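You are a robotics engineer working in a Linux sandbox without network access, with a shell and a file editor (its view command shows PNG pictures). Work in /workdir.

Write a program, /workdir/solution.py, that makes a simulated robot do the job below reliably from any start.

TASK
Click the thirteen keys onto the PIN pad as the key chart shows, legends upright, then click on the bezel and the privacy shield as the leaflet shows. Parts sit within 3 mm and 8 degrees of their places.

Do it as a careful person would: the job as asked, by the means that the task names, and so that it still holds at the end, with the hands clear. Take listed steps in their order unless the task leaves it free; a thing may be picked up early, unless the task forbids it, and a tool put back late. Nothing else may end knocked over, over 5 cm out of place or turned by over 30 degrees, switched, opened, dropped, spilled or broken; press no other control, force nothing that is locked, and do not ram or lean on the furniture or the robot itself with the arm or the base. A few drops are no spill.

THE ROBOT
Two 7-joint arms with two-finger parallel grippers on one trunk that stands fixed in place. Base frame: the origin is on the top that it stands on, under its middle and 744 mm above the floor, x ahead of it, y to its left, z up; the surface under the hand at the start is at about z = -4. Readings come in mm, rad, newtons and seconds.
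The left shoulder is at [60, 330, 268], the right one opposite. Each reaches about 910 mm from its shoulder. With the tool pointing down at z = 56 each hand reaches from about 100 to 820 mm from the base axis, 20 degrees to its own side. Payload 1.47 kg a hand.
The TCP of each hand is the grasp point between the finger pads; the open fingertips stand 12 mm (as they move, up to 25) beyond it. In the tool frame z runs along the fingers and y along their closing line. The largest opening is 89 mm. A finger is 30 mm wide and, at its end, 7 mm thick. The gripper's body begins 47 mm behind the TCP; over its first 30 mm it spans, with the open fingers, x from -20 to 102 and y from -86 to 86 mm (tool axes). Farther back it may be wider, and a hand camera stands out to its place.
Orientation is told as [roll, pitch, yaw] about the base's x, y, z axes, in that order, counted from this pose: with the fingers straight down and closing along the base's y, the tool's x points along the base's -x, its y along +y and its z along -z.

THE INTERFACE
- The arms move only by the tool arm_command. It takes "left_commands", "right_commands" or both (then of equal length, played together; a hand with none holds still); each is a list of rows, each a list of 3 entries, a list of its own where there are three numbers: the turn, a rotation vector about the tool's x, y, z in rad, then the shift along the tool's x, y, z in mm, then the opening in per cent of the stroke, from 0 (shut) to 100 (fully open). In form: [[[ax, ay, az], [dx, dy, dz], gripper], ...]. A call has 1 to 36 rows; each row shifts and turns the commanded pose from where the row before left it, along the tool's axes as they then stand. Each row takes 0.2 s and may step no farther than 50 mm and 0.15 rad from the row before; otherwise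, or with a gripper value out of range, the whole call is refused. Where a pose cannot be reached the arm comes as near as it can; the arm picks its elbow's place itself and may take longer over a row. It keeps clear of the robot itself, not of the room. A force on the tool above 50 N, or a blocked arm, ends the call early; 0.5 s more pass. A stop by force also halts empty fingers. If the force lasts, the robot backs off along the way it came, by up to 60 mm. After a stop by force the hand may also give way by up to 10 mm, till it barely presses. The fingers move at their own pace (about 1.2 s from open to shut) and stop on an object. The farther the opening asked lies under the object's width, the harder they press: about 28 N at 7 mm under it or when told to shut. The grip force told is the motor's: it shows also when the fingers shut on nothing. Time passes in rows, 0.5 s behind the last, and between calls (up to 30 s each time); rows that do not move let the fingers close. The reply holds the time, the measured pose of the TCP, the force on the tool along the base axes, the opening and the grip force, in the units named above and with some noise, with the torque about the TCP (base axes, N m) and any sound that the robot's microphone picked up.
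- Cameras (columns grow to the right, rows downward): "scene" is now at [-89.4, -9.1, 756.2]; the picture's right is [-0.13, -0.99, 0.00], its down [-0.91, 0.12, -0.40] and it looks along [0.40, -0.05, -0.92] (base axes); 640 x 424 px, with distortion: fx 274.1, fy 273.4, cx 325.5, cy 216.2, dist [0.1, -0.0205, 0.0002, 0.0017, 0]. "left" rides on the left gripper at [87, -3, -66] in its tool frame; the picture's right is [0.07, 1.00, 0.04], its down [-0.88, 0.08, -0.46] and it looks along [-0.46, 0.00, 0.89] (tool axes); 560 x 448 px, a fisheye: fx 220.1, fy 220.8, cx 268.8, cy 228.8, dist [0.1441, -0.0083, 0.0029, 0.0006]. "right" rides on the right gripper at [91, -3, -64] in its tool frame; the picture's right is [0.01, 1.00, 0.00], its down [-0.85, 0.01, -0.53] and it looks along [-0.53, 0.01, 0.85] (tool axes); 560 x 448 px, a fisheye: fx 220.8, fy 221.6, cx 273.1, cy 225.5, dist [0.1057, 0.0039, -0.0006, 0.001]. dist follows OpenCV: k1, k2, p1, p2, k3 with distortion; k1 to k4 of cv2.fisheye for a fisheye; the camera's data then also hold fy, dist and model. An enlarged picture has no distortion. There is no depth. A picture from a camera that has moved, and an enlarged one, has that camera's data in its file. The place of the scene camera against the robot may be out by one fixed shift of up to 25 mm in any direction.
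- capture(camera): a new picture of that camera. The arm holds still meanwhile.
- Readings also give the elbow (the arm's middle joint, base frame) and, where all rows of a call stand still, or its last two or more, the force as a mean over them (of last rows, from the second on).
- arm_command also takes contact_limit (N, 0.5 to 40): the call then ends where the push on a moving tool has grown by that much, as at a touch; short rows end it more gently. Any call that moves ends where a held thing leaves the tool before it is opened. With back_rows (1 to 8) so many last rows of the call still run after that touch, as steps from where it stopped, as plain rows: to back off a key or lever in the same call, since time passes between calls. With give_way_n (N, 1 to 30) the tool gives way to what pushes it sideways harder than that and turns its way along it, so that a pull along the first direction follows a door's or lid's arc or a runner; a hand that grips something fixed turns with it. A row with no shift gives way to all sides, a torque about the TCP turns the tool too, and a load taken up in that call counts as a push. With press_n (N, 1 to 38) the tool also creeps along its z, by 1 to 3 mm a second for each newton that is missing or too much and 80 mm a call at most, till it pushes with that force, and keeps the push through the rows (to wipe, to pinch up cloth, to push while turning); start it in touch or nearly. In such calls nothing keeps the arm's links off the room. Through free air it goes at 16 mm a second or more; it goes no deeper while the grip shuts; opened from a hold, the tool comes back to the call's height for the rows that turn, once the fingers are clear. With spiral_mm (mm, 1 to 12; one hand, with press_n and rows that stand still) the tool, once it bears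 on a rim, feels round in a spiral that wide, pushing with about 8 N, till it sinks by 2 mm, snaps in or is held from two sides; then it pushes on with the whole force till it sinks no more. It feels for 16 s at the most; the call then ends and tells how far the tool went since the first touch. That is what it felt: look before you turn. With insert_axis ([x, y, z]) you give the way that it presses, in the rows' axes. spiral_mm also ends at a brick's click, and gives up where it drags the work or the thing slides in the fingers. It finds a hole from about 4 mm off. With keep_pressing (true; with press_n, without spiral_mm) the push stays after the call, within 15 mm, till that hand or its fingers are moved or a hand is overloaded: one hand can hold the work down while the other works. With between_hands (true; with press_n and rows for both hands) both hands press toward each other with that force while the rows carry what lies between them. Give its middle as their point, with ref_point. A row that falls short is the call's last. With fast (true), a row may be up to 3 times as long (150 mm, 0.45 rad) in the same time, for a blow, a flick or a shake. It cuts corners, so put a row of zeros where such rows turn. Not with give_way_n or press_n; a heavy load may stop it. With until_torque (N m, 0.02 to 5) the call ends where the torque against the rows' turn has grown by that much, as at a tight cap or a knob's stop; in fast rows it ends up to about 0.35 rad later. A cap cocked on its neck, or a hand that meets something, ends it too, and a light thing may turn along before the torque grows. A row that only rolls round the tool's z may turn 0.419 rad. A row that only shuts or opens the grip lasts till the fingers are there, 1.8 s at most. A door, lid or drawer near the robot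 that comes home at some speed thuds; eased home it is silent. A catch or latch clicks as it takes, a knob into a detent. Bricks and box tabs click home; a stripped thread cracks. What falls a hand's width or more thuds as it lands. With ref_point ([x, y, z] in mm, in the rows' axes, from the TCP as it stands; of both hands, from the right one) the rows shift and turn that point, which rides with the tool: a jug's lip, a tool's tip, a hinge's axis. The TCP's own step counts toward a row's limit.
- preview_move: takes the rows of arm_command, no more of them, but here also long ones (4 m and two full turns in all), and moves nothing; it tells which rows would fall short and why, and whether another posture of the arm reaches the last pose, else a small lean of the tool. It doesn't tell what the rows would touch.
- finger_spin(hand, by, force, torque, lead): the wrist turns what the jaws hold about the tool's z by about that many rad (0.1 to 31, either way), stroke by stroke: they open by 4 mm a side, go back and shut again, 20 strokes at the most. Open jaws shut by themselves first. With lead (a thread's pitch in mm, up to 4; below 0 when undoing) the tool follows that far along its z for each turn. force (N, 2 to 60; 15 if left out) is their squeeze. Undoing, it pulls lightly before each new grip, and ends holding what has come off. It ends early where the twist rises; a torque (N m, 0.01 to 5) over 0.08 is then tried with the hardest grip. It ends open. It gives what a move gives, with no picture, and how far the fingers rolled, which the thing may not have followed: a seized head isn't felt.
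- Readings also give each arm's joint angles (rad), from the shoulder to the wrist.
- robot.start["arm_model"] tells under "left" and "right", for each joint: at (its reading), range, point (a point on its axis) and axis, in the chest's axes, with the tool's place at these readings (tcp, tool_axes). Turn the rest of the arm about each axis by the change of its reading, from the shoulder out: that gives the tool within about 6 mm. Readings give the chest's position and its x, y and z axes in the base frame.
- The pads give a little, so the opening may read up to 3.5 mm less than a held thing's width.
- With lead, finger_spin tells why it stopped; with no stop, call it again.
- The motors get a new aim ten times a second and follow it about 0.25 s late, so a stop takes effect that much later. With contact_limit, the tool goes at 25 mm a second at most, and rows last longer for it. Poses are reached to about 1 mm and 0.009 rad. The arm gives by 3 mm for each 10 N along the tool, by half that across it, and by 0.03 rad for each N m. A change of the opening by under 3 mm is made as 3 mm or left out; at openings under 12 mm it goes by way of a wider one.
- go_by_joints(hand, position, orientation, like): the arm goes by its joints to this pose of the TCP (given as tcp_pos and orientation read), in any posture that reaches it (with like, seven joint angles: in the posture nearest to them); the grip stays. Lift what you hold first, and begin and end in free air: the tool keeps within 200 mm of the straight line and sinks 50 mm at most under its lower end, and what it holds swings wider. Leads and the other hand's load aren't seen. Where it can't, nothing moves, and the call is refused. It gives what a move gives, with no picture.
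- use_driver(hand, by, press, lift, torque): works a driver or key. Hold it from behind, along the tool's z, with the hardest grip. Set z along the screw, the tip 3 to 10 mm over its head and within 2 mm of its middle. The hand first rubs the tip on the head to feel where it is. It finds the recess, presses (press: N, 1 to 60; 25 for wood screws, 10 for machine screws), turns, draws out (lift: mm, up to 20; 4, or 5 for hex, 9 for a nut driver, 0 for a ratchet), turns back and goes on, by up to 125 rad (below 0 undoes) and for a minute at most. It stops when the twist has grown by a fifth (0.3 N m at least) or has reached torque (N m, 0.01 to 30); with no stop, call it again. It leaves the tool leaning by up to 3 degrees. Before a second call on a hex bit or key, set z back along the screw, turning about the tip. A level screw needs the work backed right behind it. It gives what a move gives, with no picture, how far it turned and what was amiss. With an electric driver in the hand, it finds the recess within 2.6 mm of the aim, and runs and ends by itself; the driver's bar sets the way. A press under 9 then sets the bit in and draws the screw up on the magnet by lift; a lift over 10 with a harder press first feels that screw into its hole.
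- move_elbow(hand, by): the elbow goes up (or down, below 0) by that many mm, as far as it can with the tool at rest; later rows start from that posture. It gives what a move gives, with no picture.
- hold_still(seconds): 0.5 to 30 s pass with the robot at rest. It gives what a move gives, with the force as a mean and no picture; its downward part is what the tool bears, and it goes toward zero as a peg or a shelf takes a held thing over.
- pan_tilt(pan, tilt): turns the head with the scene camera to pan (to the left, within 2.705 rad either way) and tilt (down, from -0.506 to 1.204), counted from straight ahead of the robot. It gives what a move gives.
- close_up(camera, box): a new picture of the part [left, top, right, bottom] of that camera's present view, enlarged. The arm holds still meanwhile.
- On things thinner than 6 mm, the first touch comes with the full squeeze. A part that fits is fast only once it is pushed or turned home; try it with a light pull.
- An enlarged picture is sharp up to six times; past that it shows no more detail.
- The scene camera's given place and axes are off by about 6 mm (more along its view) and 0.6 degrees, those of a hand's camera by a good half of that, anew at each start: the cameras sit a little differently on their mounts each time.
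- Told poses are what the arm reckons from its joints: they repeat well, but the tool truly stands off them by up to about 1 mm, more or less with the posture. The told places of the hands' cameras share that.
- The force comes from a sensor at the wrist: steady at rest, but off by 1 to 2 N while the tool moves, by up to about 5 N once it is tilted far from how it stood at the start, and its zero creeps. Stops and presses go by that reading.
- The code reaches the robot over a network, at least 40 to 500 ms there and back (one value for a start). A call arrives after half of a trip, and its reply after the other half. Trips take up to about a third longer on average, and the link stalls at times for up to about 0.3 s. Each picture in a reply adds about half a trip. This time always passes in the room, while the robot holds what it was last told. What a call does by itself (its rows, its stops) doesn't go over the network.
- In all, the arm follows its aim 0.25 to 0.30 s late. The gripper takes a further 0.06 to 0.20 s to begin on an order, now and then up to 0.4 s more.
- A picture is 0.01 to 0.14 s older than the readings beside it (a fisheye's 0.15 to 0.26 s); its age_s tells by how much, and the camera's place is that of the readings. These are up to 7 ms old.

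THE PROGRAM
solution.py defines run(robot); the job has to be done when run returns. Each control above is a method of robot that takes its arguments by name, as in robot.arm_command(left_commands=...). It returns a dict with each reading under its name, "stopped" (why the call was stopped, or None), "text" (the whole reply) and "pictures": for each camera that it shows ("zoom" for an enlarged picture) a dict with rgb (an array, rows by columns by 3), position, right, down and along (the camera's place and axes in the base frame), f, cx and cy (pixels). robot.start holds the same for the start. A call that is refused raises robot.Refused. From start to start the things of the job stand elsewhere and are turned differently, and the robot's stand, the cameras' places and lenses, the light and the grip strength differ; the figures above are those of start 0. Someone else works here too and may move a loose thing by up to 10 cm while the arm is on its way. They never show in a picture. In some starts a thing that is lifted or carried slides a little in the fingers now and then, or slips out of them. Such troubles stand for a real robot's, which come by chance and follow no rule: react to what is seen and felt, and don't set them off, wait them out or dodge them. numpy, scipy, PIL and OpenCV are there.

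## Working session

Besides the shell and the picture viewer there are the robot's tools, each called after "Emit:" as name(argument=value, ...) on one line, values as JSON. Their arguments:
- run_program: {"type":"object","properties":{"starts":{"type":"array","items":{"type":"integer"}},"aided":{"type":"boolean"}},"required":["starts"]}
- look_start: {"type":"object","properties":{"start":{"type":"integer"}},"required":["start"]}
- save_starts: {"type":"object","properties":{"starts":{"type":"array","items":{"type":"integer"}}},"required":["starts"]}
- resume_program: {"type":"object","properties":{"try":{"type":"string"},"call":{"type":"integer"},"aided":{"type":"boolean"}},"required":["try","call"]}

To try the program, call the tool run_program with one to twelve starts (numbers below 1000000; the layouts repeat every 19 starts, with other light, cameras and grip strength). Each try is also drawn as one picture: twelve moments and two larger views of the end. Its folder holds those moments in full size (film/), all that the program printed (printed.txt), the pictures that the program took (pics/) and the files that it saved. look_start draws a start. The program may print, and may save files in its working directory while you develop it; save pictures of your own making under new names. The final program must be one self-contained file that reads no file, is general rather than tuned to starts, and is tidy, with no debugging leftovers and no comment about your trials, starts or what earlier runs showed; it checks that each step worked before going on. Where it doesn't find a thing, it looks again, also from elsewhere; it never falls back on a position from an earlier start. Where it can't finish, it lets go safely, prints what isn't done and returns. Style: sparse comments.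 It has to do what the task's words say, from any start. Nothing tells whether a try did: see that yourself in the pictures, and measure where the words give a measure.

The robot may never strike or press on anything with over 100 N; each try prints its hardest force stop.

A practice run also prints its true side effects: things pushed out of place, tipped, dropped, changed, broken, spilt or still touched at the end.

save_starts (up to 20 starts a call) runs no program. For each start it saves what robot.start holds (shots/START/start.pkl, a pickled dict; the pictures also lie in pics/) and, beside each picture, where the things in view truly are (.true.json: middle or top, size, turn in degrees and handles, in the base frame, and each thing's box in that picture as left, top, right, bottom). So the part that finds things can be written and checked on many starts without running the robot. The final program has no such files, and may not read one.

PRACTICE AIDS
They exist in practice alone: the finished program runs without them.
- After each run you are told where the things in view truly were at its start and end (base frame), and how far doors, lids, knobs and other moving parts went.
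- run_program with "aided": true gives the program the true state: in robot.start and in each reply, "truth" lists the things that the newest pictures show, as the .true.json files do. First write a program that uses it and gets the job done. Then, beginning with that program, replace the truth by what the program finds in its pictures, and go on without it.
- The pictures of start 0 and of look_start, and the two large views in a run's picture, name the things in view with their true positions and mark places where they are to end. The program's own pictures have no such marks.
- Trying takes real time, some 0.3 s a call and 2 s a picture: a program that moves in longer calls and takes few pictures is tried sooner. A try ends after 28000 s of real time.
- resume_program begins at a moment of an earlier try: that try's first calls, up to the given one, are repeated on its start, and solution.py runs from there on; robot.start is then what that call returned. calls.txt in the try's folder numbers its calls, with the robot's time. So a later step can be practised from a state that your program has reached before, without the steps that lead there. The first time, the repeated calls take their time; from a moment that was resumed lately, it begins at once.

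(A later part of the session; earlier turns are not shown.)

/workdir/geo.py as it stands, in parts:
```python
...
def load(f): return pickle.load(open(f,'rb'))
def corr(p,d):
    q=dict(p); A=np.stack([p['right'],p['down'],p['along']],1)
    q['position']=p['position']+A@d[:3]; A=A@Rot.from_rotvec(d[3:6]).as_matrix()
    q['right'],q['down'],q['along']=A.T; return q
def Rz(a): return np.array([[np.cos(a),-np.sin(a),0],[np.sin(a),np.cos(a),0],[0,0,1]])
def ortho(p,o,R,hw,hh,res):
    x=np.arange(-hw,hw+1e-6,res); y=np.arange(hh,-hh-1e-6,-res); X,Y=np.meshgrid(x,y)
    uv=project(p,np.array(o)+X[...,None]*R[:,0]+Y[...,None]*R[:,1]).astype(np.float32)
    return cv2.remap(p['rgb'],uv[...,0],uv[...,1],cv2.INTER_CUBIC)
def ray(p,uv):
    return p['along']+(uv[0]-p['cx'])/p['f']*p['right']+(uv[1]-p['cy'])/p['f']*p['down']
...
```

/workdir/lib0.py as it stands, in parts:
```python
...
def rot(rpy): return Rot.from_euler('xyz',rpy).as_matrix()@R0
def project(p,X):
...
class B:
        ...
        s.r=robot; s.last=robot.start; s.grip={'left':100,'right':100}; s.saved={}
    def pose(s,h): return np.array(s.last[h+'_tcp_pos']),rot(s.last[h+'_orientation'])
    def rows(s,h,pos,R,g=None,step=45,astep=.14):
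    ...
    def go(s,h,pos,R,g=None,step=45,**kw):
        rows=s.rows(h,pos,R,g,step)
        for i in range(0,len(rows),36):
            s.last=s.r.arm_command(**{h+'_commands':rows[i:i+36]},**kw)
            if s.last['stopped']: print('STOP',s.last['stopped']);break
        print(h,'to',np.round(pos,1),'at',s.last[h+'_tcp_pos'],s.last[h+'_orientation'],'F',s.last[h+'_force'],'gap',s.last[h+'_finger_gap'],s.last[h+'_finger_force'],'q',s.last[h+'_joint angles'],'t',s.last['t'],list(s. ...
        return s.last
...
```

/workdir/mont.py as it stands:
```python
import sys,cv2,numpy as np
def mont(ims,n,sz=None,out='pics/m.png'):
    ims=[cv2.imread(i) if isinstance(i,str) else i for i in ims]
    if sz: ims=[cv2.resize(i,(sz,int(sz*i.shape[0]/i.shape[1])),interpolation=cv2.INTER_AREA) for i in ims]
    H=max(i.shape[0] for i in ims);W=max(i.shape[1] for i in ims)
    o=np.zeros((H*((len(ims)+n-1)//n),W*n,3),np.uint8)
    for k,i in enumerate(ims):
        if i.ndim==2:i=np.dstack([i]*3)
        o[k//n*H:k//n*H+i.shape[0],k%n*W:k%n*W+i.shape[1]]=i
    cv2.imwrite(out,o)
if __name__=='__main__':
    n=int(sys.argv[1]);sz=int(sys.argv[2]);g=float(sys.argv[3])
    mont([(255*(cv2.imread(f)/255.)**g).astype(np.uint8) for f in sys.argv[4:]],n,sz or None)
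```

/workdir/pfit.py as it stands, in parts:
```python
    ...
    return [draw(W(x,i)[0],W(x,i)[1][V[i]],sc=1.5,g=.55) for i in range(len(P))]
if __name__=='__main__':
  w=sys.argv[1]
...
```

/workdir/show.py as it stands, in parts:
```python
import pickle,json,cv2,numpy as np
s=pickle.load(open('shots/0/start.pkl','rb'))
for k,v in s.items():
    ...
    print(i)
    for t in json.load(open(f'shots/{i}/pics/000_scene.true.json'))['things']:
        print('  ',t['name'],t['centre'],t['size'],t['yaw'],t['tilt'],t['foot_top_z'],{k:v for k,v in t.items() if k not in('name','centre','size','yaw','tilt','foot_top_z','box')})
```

View /workdir/pics/m.png

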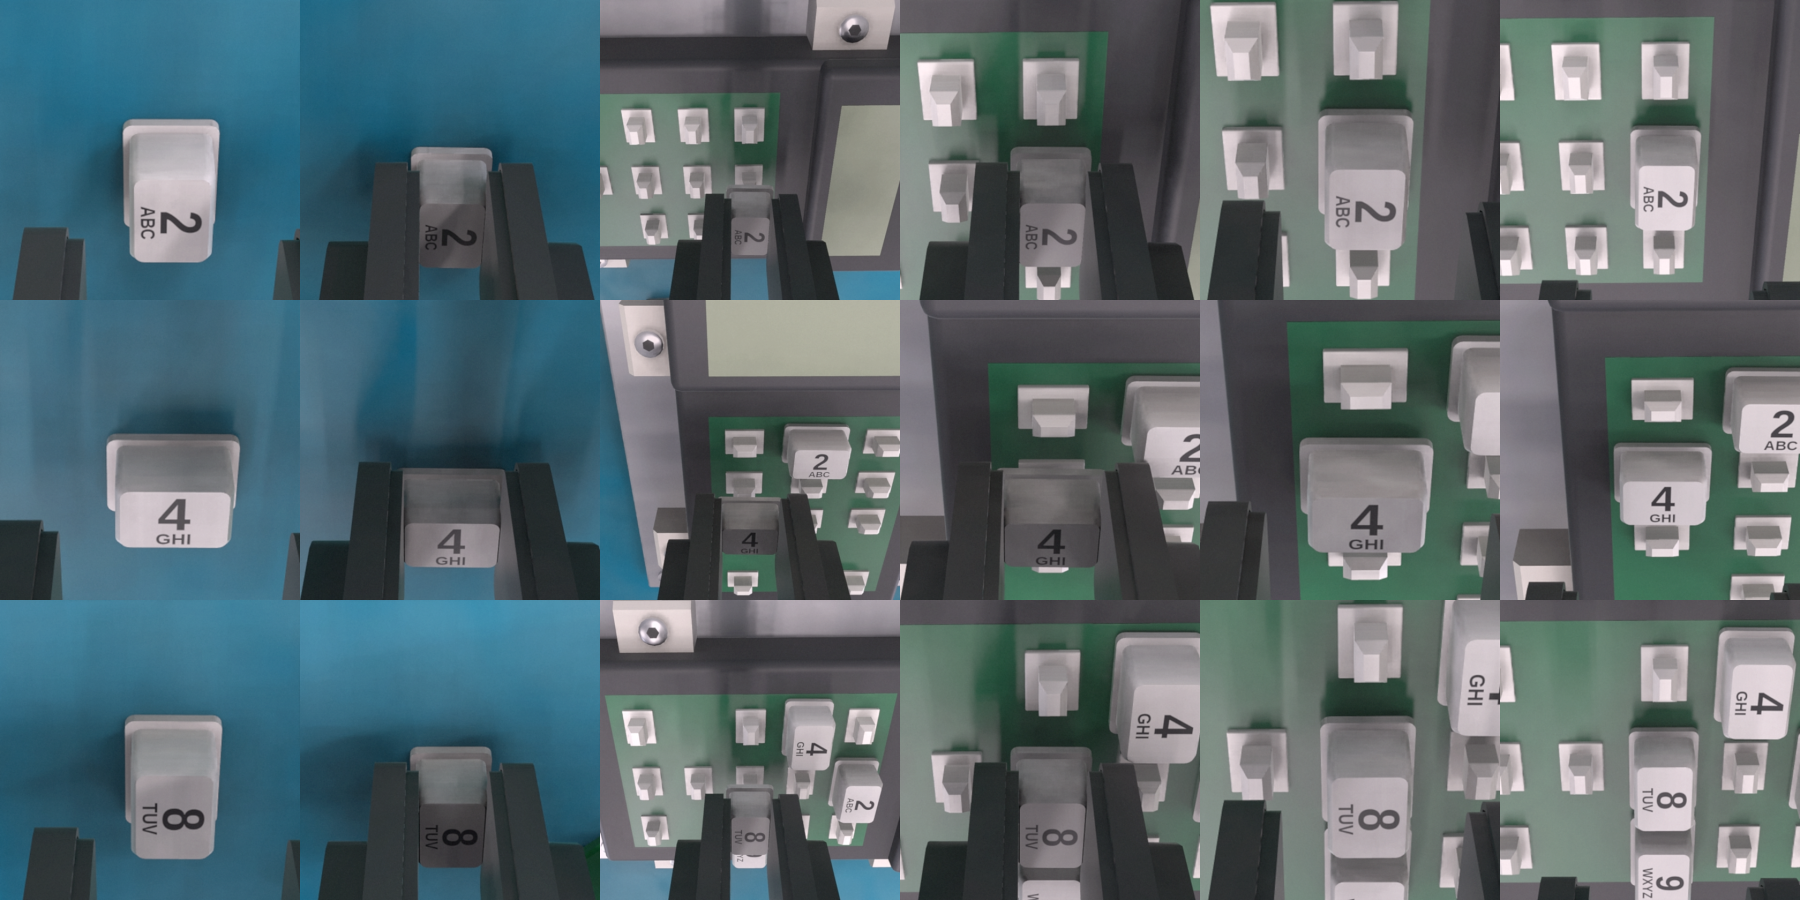

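```bash
cd /workdir; cat > orth.py <<'E'
from geo import *
import json,sys
ims=[]
for i in map(int,sys.argv[1:]):
    s=load(f'shots/{i}/start.pkl'); z=json.load(open(f'shots/{i}/pics/000_scene.true.json'))['things'][0]['foot_top_z'][0]
    o={c:ortho(s['pictures'][c],[350,0,z],Rz(-np.pi/2),900,480,3) for c in('left','right')}
    im=np.hstack([o['left'][:,:300],o['right'][:,300:]])[...,::-1].copy()
    for y in(-600,-330,0,330,600): im[::4,int((900-y)/3)]=(0,0,255)
    for x in(60,500,700): im[int((830-x)/3),::4]=(0,0,255)
    cv2.putText(im,str(i),(5,20),0,.7,(0,255,255),2); ims.append(im)
    print(i,s['left_tcp_pos'],s['left_elbow'],s['left_joint angles'],s['right_tcp_pos'],s['right_elbow'],s['left_orientation'],s.get('head pan, tilt'))
    for c in('left','right'):
        p=s['pictures'][c];R=rot(s[c+'_orientation']);print('    ',(R.T@(p['position']-s[c+'_tcp_pos'])).round(),(R.T@p['along']).round(2),p['f'],p['model'],p['rgb'].shape,end='')
    print()
mont(ims,3)
E
python3 orth.py 0 1 2 3 4 5 6 7 8
```

```text
0 [428.0, 177.1, 244.9] [77.0, 411.2, 554.0] [1.304, -0.375, -0.812, 2.243, -0.291, 1.178, -2.499] [418.5, -196.9, 282.3] [55.0, -420.1, 551.9] [-0.001, 0.0, 0.002] [-0.129, 1.161]
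     [ 88.  -3. -65.] [-0.46  0.    0.89] 220.1 fisheye (448, 560, 3)     [ 90.  -3. -64.] [-0.53  0.01  0.85] 220.8 fisheye (448, 560, 3)
1 [434.2, 328.6, 287.3] [18.9, 231.0, 546.1] [-0.855, -0.487, 0.707, 2.211, 0.319, 1.326, 2.852] [389.1, -46.3, 300.6] [63.0, -321.0, 565.9] [0.0, 0.0, 0.0] None
     [ 88.   6. -64.] [-0.48  0.04  0.88] 235.7 fisheye (448, 560, 3)     [ 88.   7. -64.] [-0.55 -0.02  0.84] 234.5 fisheye (448, 560, 3)
2 [361.2, 150.7, 337.8] [35.0, 423.0, 549.9] [1.084, -0.485, -0.421, 2.14, -0.192, 1.452, -2.41] [370.7, -126.4, 311.0] [36.0, -392.1, 558.0] [0.0, 0.0, 0.0] None
     [ 89.   5. -68.] [-0.45 -0.07  0.89] 240.7 fisheye (448, 560, 3)     [ 86.  -1. -64.] [-0.5   0.05  0.87] 217.5 fisheye (448, 560, 3)
3 [405.4, 223.3, 309.0] [50.0, 458.7, 535.9] [1.222, -0.571, -0.714, 2.185, -0.367, 1.419, -2.492] [379.6, -97.0, 316.0] [44.1, -361.1, 563.8] [0.001, 0.0, 0.0] None
     [ 92.   5. -63.] [-0.45 -0.02  0.89] 246.4 fisheye (448, 560, 3)     [ 90.   6. -64.] [-0.54  0.05  0.84] 221.8 fisheye (448, 560, 3)
4 [460.4, 52.5, 248.5] [115.1, 294.1, 558.0] [0.445, 0.045, 0.164, 1.929, -0.009, 1.168, -2.529] [510.7, -349.2, 251.6] [116.9, -514.2, 495.2] [0.0, 0.0, 0.002] None
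     [ 92.   0. -60.] [-0.59 -0.05  0.81] 222.5 fisheye (448, 560, 3)     [ 85.   4. -68.] [-0.55  0.02  0.84] 238.5 fisheye (448, 560, 3)
5 [390.0, 41.5, 283.7] [68.0, 320.1, 565.2] [0.648, -0.136, 0.066, 2.028, 0.009, 1.248, -2.431] [457.0, -449.6, 250.5] [72.0, -280.0, 561.1] [0.0, 0.0, 0.0] None
     [ 91.   3. -68.] [-0.51 -0.06  0.86] 234.3 fisheye (448, 560, 3)     [ 92.   3. -66.] [-0.55 -0.01  0.84] 228.2 fisheye (448, 560, 3)
6 [441.5, 300.8, 245.9] [79.2, 525.1, 492.3] [1.431, -0.792, -1.061, 2.25, -0.684, 1.4, -2.473] [374.6, -115.9, 341.6] [40.0, -380.0, 560.9] [0.001, 0.0, -0.002] None
     [ 90.  -1. -63.] [-0.57  0.03  0.82] 215.5 fisheye (448, 560, 3)     [ 89.  -5. -65.] [-0.46 -0.03  0.89] 227.4 fisheye (448, 560, 3)
7 [428.7, 174.6, 301.4] [72.9, 410.9, 554.0] [1.278, -0.382, -0.744, 2.1, -0.262, 1.339, -2.508] [361.0, -152.0, 331.9] [33.1, -424.1, 549.0] [0.0, 0.0, 0.0] None
     [ 87.  -3. -62.] [-0.45  0.07  0.89] 226.7 fisheye (448, 560, 3)     [ 91.  -5. -64.] [-0.53  0.05  0.85] 235.7 fisheye (448, 560, 3)
8 [339.6, 196.3, 339.3] [-7.0, 439.0, 537.1] [0.894, -0.611, -0.318, 2.236, -0.182, 1.494, -2.494] [375.1, -111.4, 319.9] [42.2, -379.0, 561.0] [0.002, 0.002, 0.002] None
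     [ 87.  -2. -66.] [-0.54 -0.02  0.84] 229.4 fisheye (448, 560, 3)     [ 83.  -1. -64.] [-0.54  0.01  0.84] 224.7 fisheye (448, 560, 3)
```

View /workdir/pics/m.png

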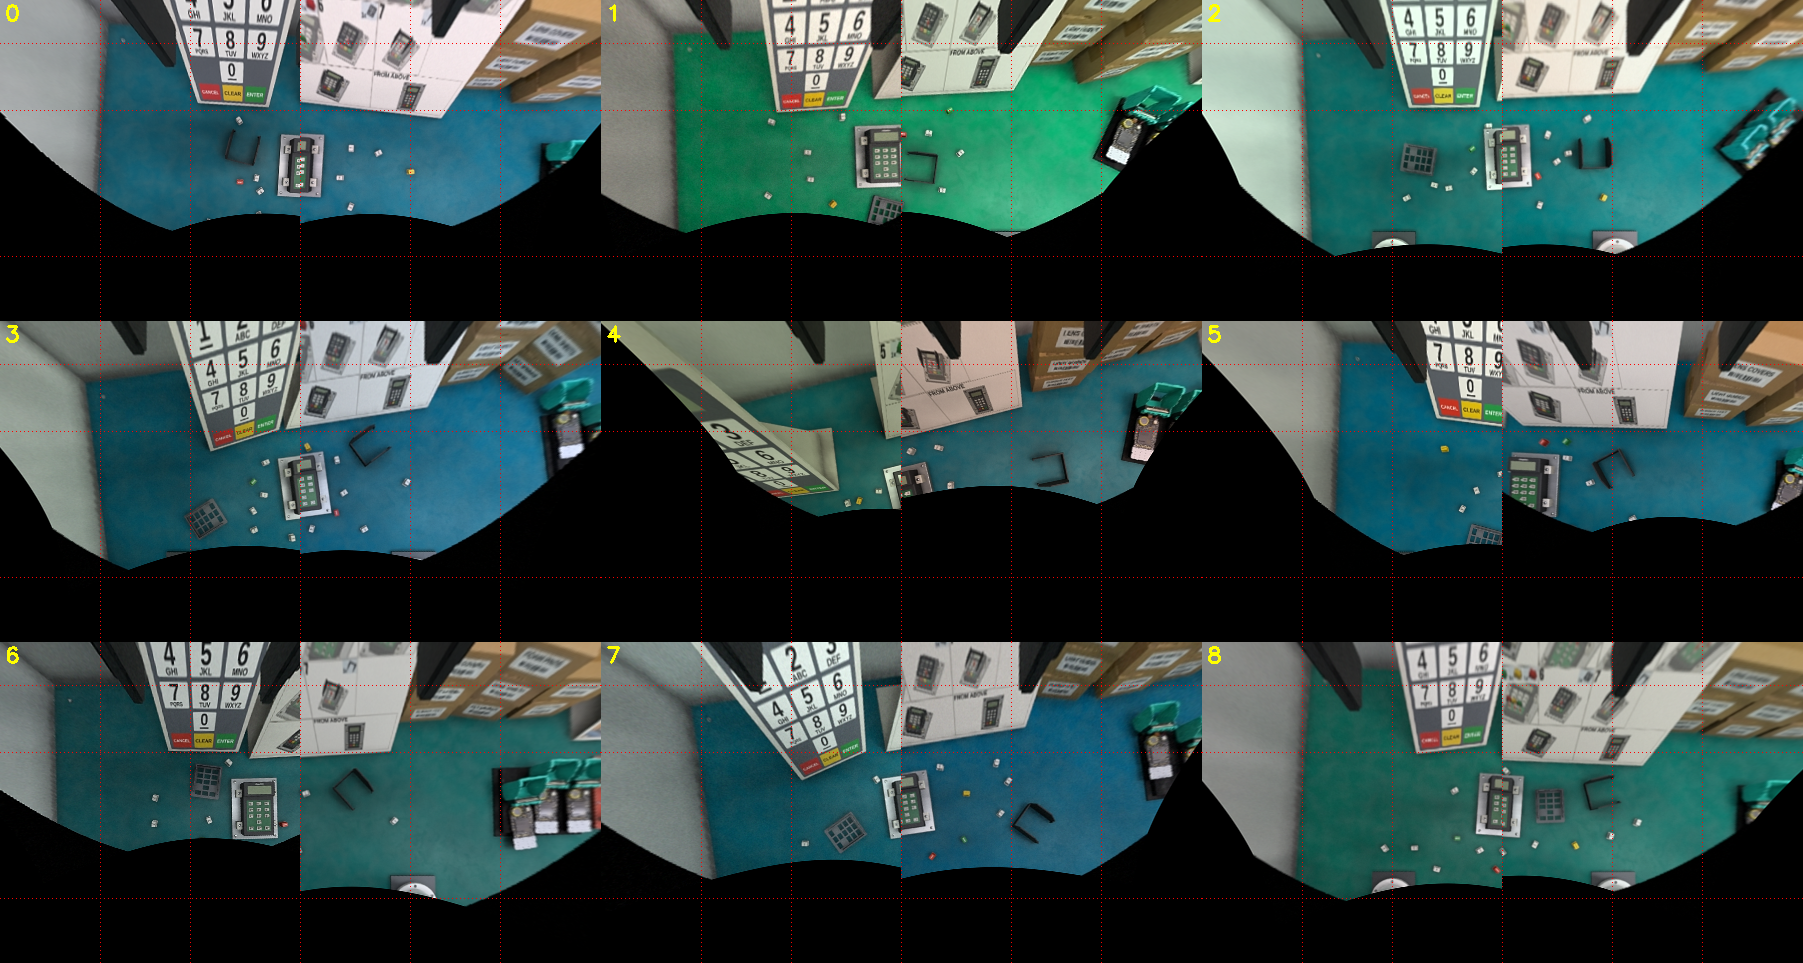

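```bash
cd /workdir; cat > kin.py <<'E'
from geo import *
import re
def fk(m,q):
    R=np.eye(3);t=np.zeros(3);P=[];A=[]
    for p,a,d in zip(np.array(m['point']),np.array(m['axis']),np.array(q)-m['at']):
        P.append(R@p+t);A.append(R@a);M=Rot.from_rotvec(a*d).as_matrix();t=t+R@(p-M@p);R=R@M
    o=np.array([0,0,268.]);return np.array(P)+o,np.array(A),R@m['tcp']+t+o,R@np.array(m['tool_axes']).T
def follow(m,q,pos,dyaw,n=30):
    q=np.array(q,float);_,_,p0,Ra=fk(m,q)
    for i in range(1,n+1):
        for k in range(3):
            P,A,p,R=fk(m,q);e=np.r_[(p0+(pos-p0)*i/n-p),Rot.from_matrix(Rz(dyaw*i/n)@Ra@R.T).as_rotvec()]
            q+=np.linalg.pinv(np.vstack([np.cross(A,p-P).T,A.T]))@e
    return q
if __name__=='__main__':
    s=load('shots/0/start.pkl');prev=None
    for k,l in enumerate(open('runs/005_start0/printed.txt')):
        v=[eval(a) for a in re.findall(r'\[[-0-9., ]+\]',l)];h='left' if k<12 else 'right'
        if prev and not l.startswith('joints') and np.linalg.norm(np.subtract(v[0],prev[0]))>50:
            dy=(v[1][2]-prev[1][2]+np.pi)%(2*np.pi)-np.pi
            print(h,v[0],round(dy,2),v[3],follow(s['arm_model'][h],prev[3],np.array(v[0]),dy).round(2))
        prev=v
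    p=s['pictures']['scene']
    for uv in[(192,350),(184,420)]:
        r=ray(p,np.array(uv));print('wall foot',p['position']+r*(-744-p['position'][2])/r[2])
    ims=[]
    for i in(0,4,6,8,5,1):
        s=load(f'shots/{i}/start.pkl');p=s['pictures']['scene'];im=p['rgb'][...,::-1].copy()
        for h in('left','right'):
            P,A,t,R=fk(s['arm_model'][h],s[h+'_joint angles']);sg=1 if h=='left' else -1
            for a,b,c in[(P[k],P[k+1],(0,0,255)) for k in range(6)]+[(P[6],t,(0,0,255))]+[(P[k],P[k]+sg*100*A[k],(255,0,0)) for k in(1,3,5)]:
                cv2.line(im,*[tuple(project(p,x).astype(int).tolist()) for x in(a,b)],c,1)
        ims.append(im)
    mont(ims,3)
E
python3 kin.py
```

```text
left [208.5, 209.0, 109.1] 0.01 [0.99, -1.05, -0.4, 3.12, -0.41, 1.07, -0.57] [ 0.57 -1.01  0.17  3.13  0.17  1.01 -0.98]
left [161.7, 126.0, 92.9] -0.0 [1.3, -0.7, -0.23, 3.04, -0.23, 0.8, -0.28] [ 1.3  -0.69 -0.24  3.04 -0.23  0.8  -0.28]
left [279.6, 208.4, 94.9] 0.0 [0.98, -0.65, -0.57, 2.96, -0.48, 0.8, -0.71] [ 0.97 -0.64 -0.56  2.96 -0.48  0.8  -0.71]
left [307.1, 330.9, 95.2] -0.0 [0.67, -0.78, -0.81, 2.95, -0.7, 0.9, -1.07] [ 0.67 -0.77 -0.8   2.95 -0.69  0.9  -1.07]
left [309.0, 330.4, 35.5] -0.0 [0.75, -0.45, -0.98, 2.99, -0.78, 0.54, -1.05] [ 0.75 -0.46 -1.    2.99 -0.8   0.53 -1.05]
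left [307.7, 330.4, 96.5] 1.57 [0.42, -0.66, -0.51, 2.98, -0.44, 0.79, 0.32] [ 0.44 -0.65 -0.52  2.96 -0.44  0.81  0.33]
left [398.4, 401.0, 37.9] 0.0 [0.68, -0.01, -0.88, 2.71, -0.01, 0.42, -0.19] [ 0.64 -0.01 -0.85  2.71 -0.01  0.42 -0.19]
left [396.4, 401.2, 96.9] 0.0 [0.57, -0.28, -0.81, 2.67, -0.32, 0.67, 0.04] [ 0.56 -0.28 -0.8   2.68 -0.32  0.67  0.03]
left [340.3, 1.8, 101.5] -0.0 [1.02, 0.06, -0.15, 2.37, -0.0, 0.7, 0.88] [ 1.06  0.06 -0.19  2.37 -0.01  0.69  0.89]
left [307.9, 330.5, 95.5] -1.57 [0.64, -0.76, -0.77, 2.96, -0.67, 0.88, -1.08] [ 0.62 -0.72 -0.75  2.94 -0.61  0.87 -1.13]
left [430.9, 332.1, 451.9] 0.0 [0.91, -0.4, -0.65, 1.69, -0.25, 1.76, -1.32] [ 0.92 -0.41 -0.66  1.69 -0.26  1.76 -1.31]
right [187.4, 184.0, 94.6] 0.0 [0.86, 0.41, 0.5, 1.97, -0.26, 0.83, -0.06] [ 0.87  0.41  0.49  1.96 -0.25  0.83 -0.08]
right [368.9, -236.0, 101.2] -2.67 [0.2, -0.28, 0.1, 2.73, 0.05, 0.69, 1.35] [ 0.21 -0.28  0.08  2.74  0.04  0.68  1.37]
right [367.3, -236.0, 48.3] 0.0 [0.18, -0.11, 0.12, 2.78, 0.03, 0.47, 1.37] [ 0.19 -0.11  0.11  2.78  0.03  0.47  1.36]
right [367.1, -236.5, 80.7] -0.0 [0.19, -0.22, 0.12, 2.76, 0.05, 0.6, 1.36] [ 0.19 -0.23  0.11  2.77  0.05  0.59  1.36]
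right [348.9, -5.5, 80.9] 2.6 [0.54, 0.13, 0.31, 2.36, -0.07, 0.66, -0.6] [ 0.55  0.13  0.29  2.36 -0.06  0.66 -0.61]
right [381.8, -154.4, 100.3] 0.03 [0.35, -0.13, 0.15, 2.59, 0.03, 0.68, -1.04] [ 0.36 -0.13  0.14  2.59  0.03  0.67 -1.04]
right [381.6, -155.1, 47.5] 0.0 [0.34, 0.03, 0.15, 2.62, -0.0, 0.49, -1.02] [ 0.35  0.03  0.15  2.62 -0.01  0.49 -1.01]
right [381.3, -155.0, 80.1] 0.0 [0.34, -0.08, 0.16, 2.61, 0.02, 0.6, -1.04] [ 0.34 -0.08  0.16  2.61  0.02  0.6  -1.04]
right [333.7, 17.2, 80.0] -1.59 [0.57, 0.16, 0.33, 2.33, -0.08, 0.66, 1.04] [ 0.57  0.16  0.33  2.33 -0.1   0.67  1.05]
right [295.5, -122.7, 100.0] 1.64 [0.58, -0.31, 0.15, 2.77, 0.07, 0.68, -0.89] [ 0.59 -0.31  0.15  2.76  0.07  0.69 -0.89]
right [295.5, -123.4, 47.3] -0.0 [0.57, -0.13, 0.16, 2.8, 0.05, 0.47, -0.87] [ 0.57 -0.13  0.16  2.8   0.04  0.47 -0.87]
right [295.3, -123.6, 80.3] 0.0 [0.57, -0.25, 0.16, 2.79, 0.07, 0.61, -0.88] [ 0.58 -0.25  0.16  2.79  0.06  0.6  -0.89]
right [313.2, -24.5, 79.9] -0.06 [0.61, 0.02, 0.27, 2.5, -0.01, 0.63, -0.61] [ 0.62  0.03  0.26  2.49 -0.01  0.64 -0.61]
right [209.3, -155.0, 99.9] -1.9 [0.5, -0.74, 0.45, 3.01, 0.4, 0.86, 0.98] [ 0.5  -0.75  0.46  3.01  0.4   0.86  0.99]
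right [208.8, -154.9, 47.9] 0.0 [0.5, -0.49, 0.52, 3.06, 0.46, 0.57, 0.96] [ 0.5  -0.5   0.51  3.07  0.46  0.56  0.97]
right [209.0, -155.1, 80.0] 0.0 [0.5, -0.66, 0.48, 3.04, 0.43, 0.76, 0.97] [ 0.5  -0.66  0.48  3.04  0.43  0.76  0.97]
right [315.5, -3.1, 80.6] 1.89 [0.53, 0.08, 0.38, 2.43, -0.05, 0.64, -0.55] [ 0.53  0.08  0.38  2.43 -0.06  0.64 -0.53]
wall foot [ -69.47131576  651.03568391 -744.        ]
wall foot [-353.5055554   668.45584796 -744.        ]
```

View /workdir/pics/m.png

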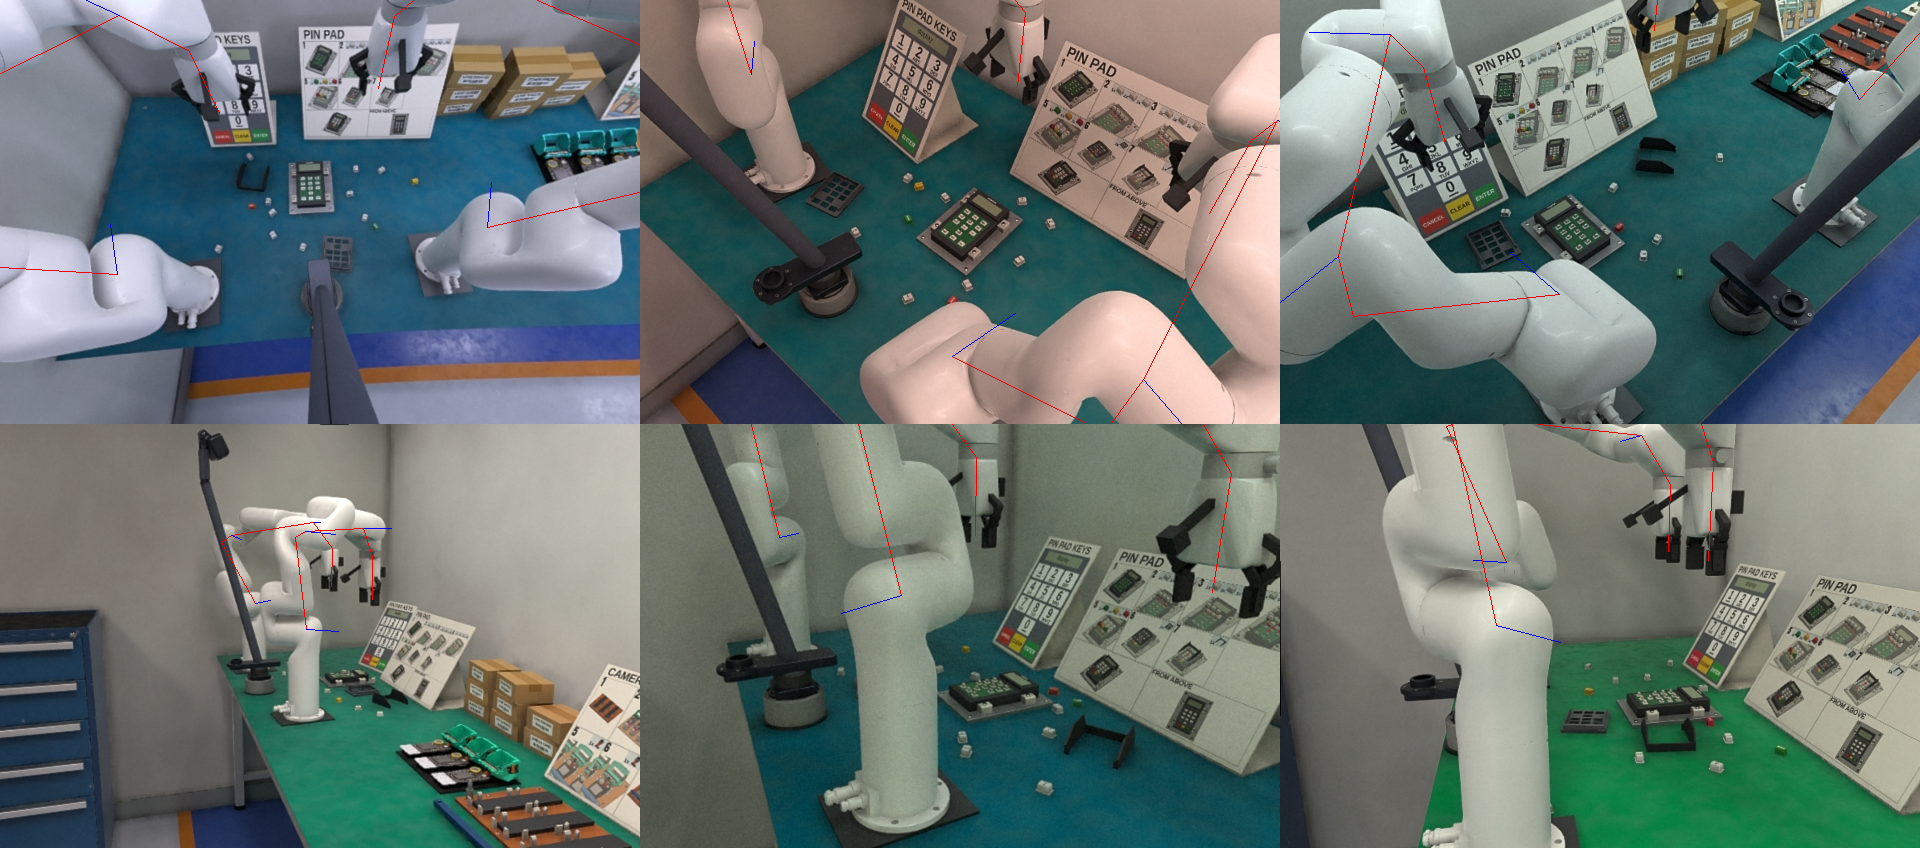

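```bash
cd /workdir; cat > t2.py <<'E'
from geo import *
S={i:load(f'shots/{i}/start.pkl')['pictures']['scene'] for i in(0,4,5,6,8)}
def T(n,obs):
    obs={i:(u%640,v%424) for i,(u,v) in obs.items()}
    s=least_squares(lambda X:np.concatenate([project(S[i],X)-uv for i,uv in obs.items()]),[0,0,50]);print(n,s.x.round(),s.fun.round())
T('bar front',{4:(853,667),5:(1108,657),6:(1718,1103),0:(318,261)})
T('bar back',{4:(757,712),5:(1000,664),6:(1812,1162)})
T('base top',{4:(829,708),5:(1074,690),6:(1738,1147)})
T('base bottom',{5:(1075,718),6:(1736,1160),4:(832,720)})
T('mast foot',{4:(812,686),5:(1062,655),6:(1760,1128)})
E
python3 t2.py; d=runs/005_start0; python3 mont.py 4 350 1 $d/key_*.png $d/../003_start0/padw4.png shots/7/pics/000_right.png shots/4/pics/000_left.png shots/5/pics/000_left.png
```

```text
bar front [239. -70.  13.] [ 103.   15. -171.   34.  -49.  -51.   14.  -48.]
bar back [ 40. -72.  67.] [ 105.    7. -168.   21.  -66.  -68.]
base top [188. -82. -36.] [ 109.    4. -158.   33.  -52.  -68.]
base bottom [193. -84. -90.] [-156.   31.  -53.  -68.  109.    6.]
mast foot [155. -83.  52.] [ 110.   11. -164.   28.  -56.  -67.]
```

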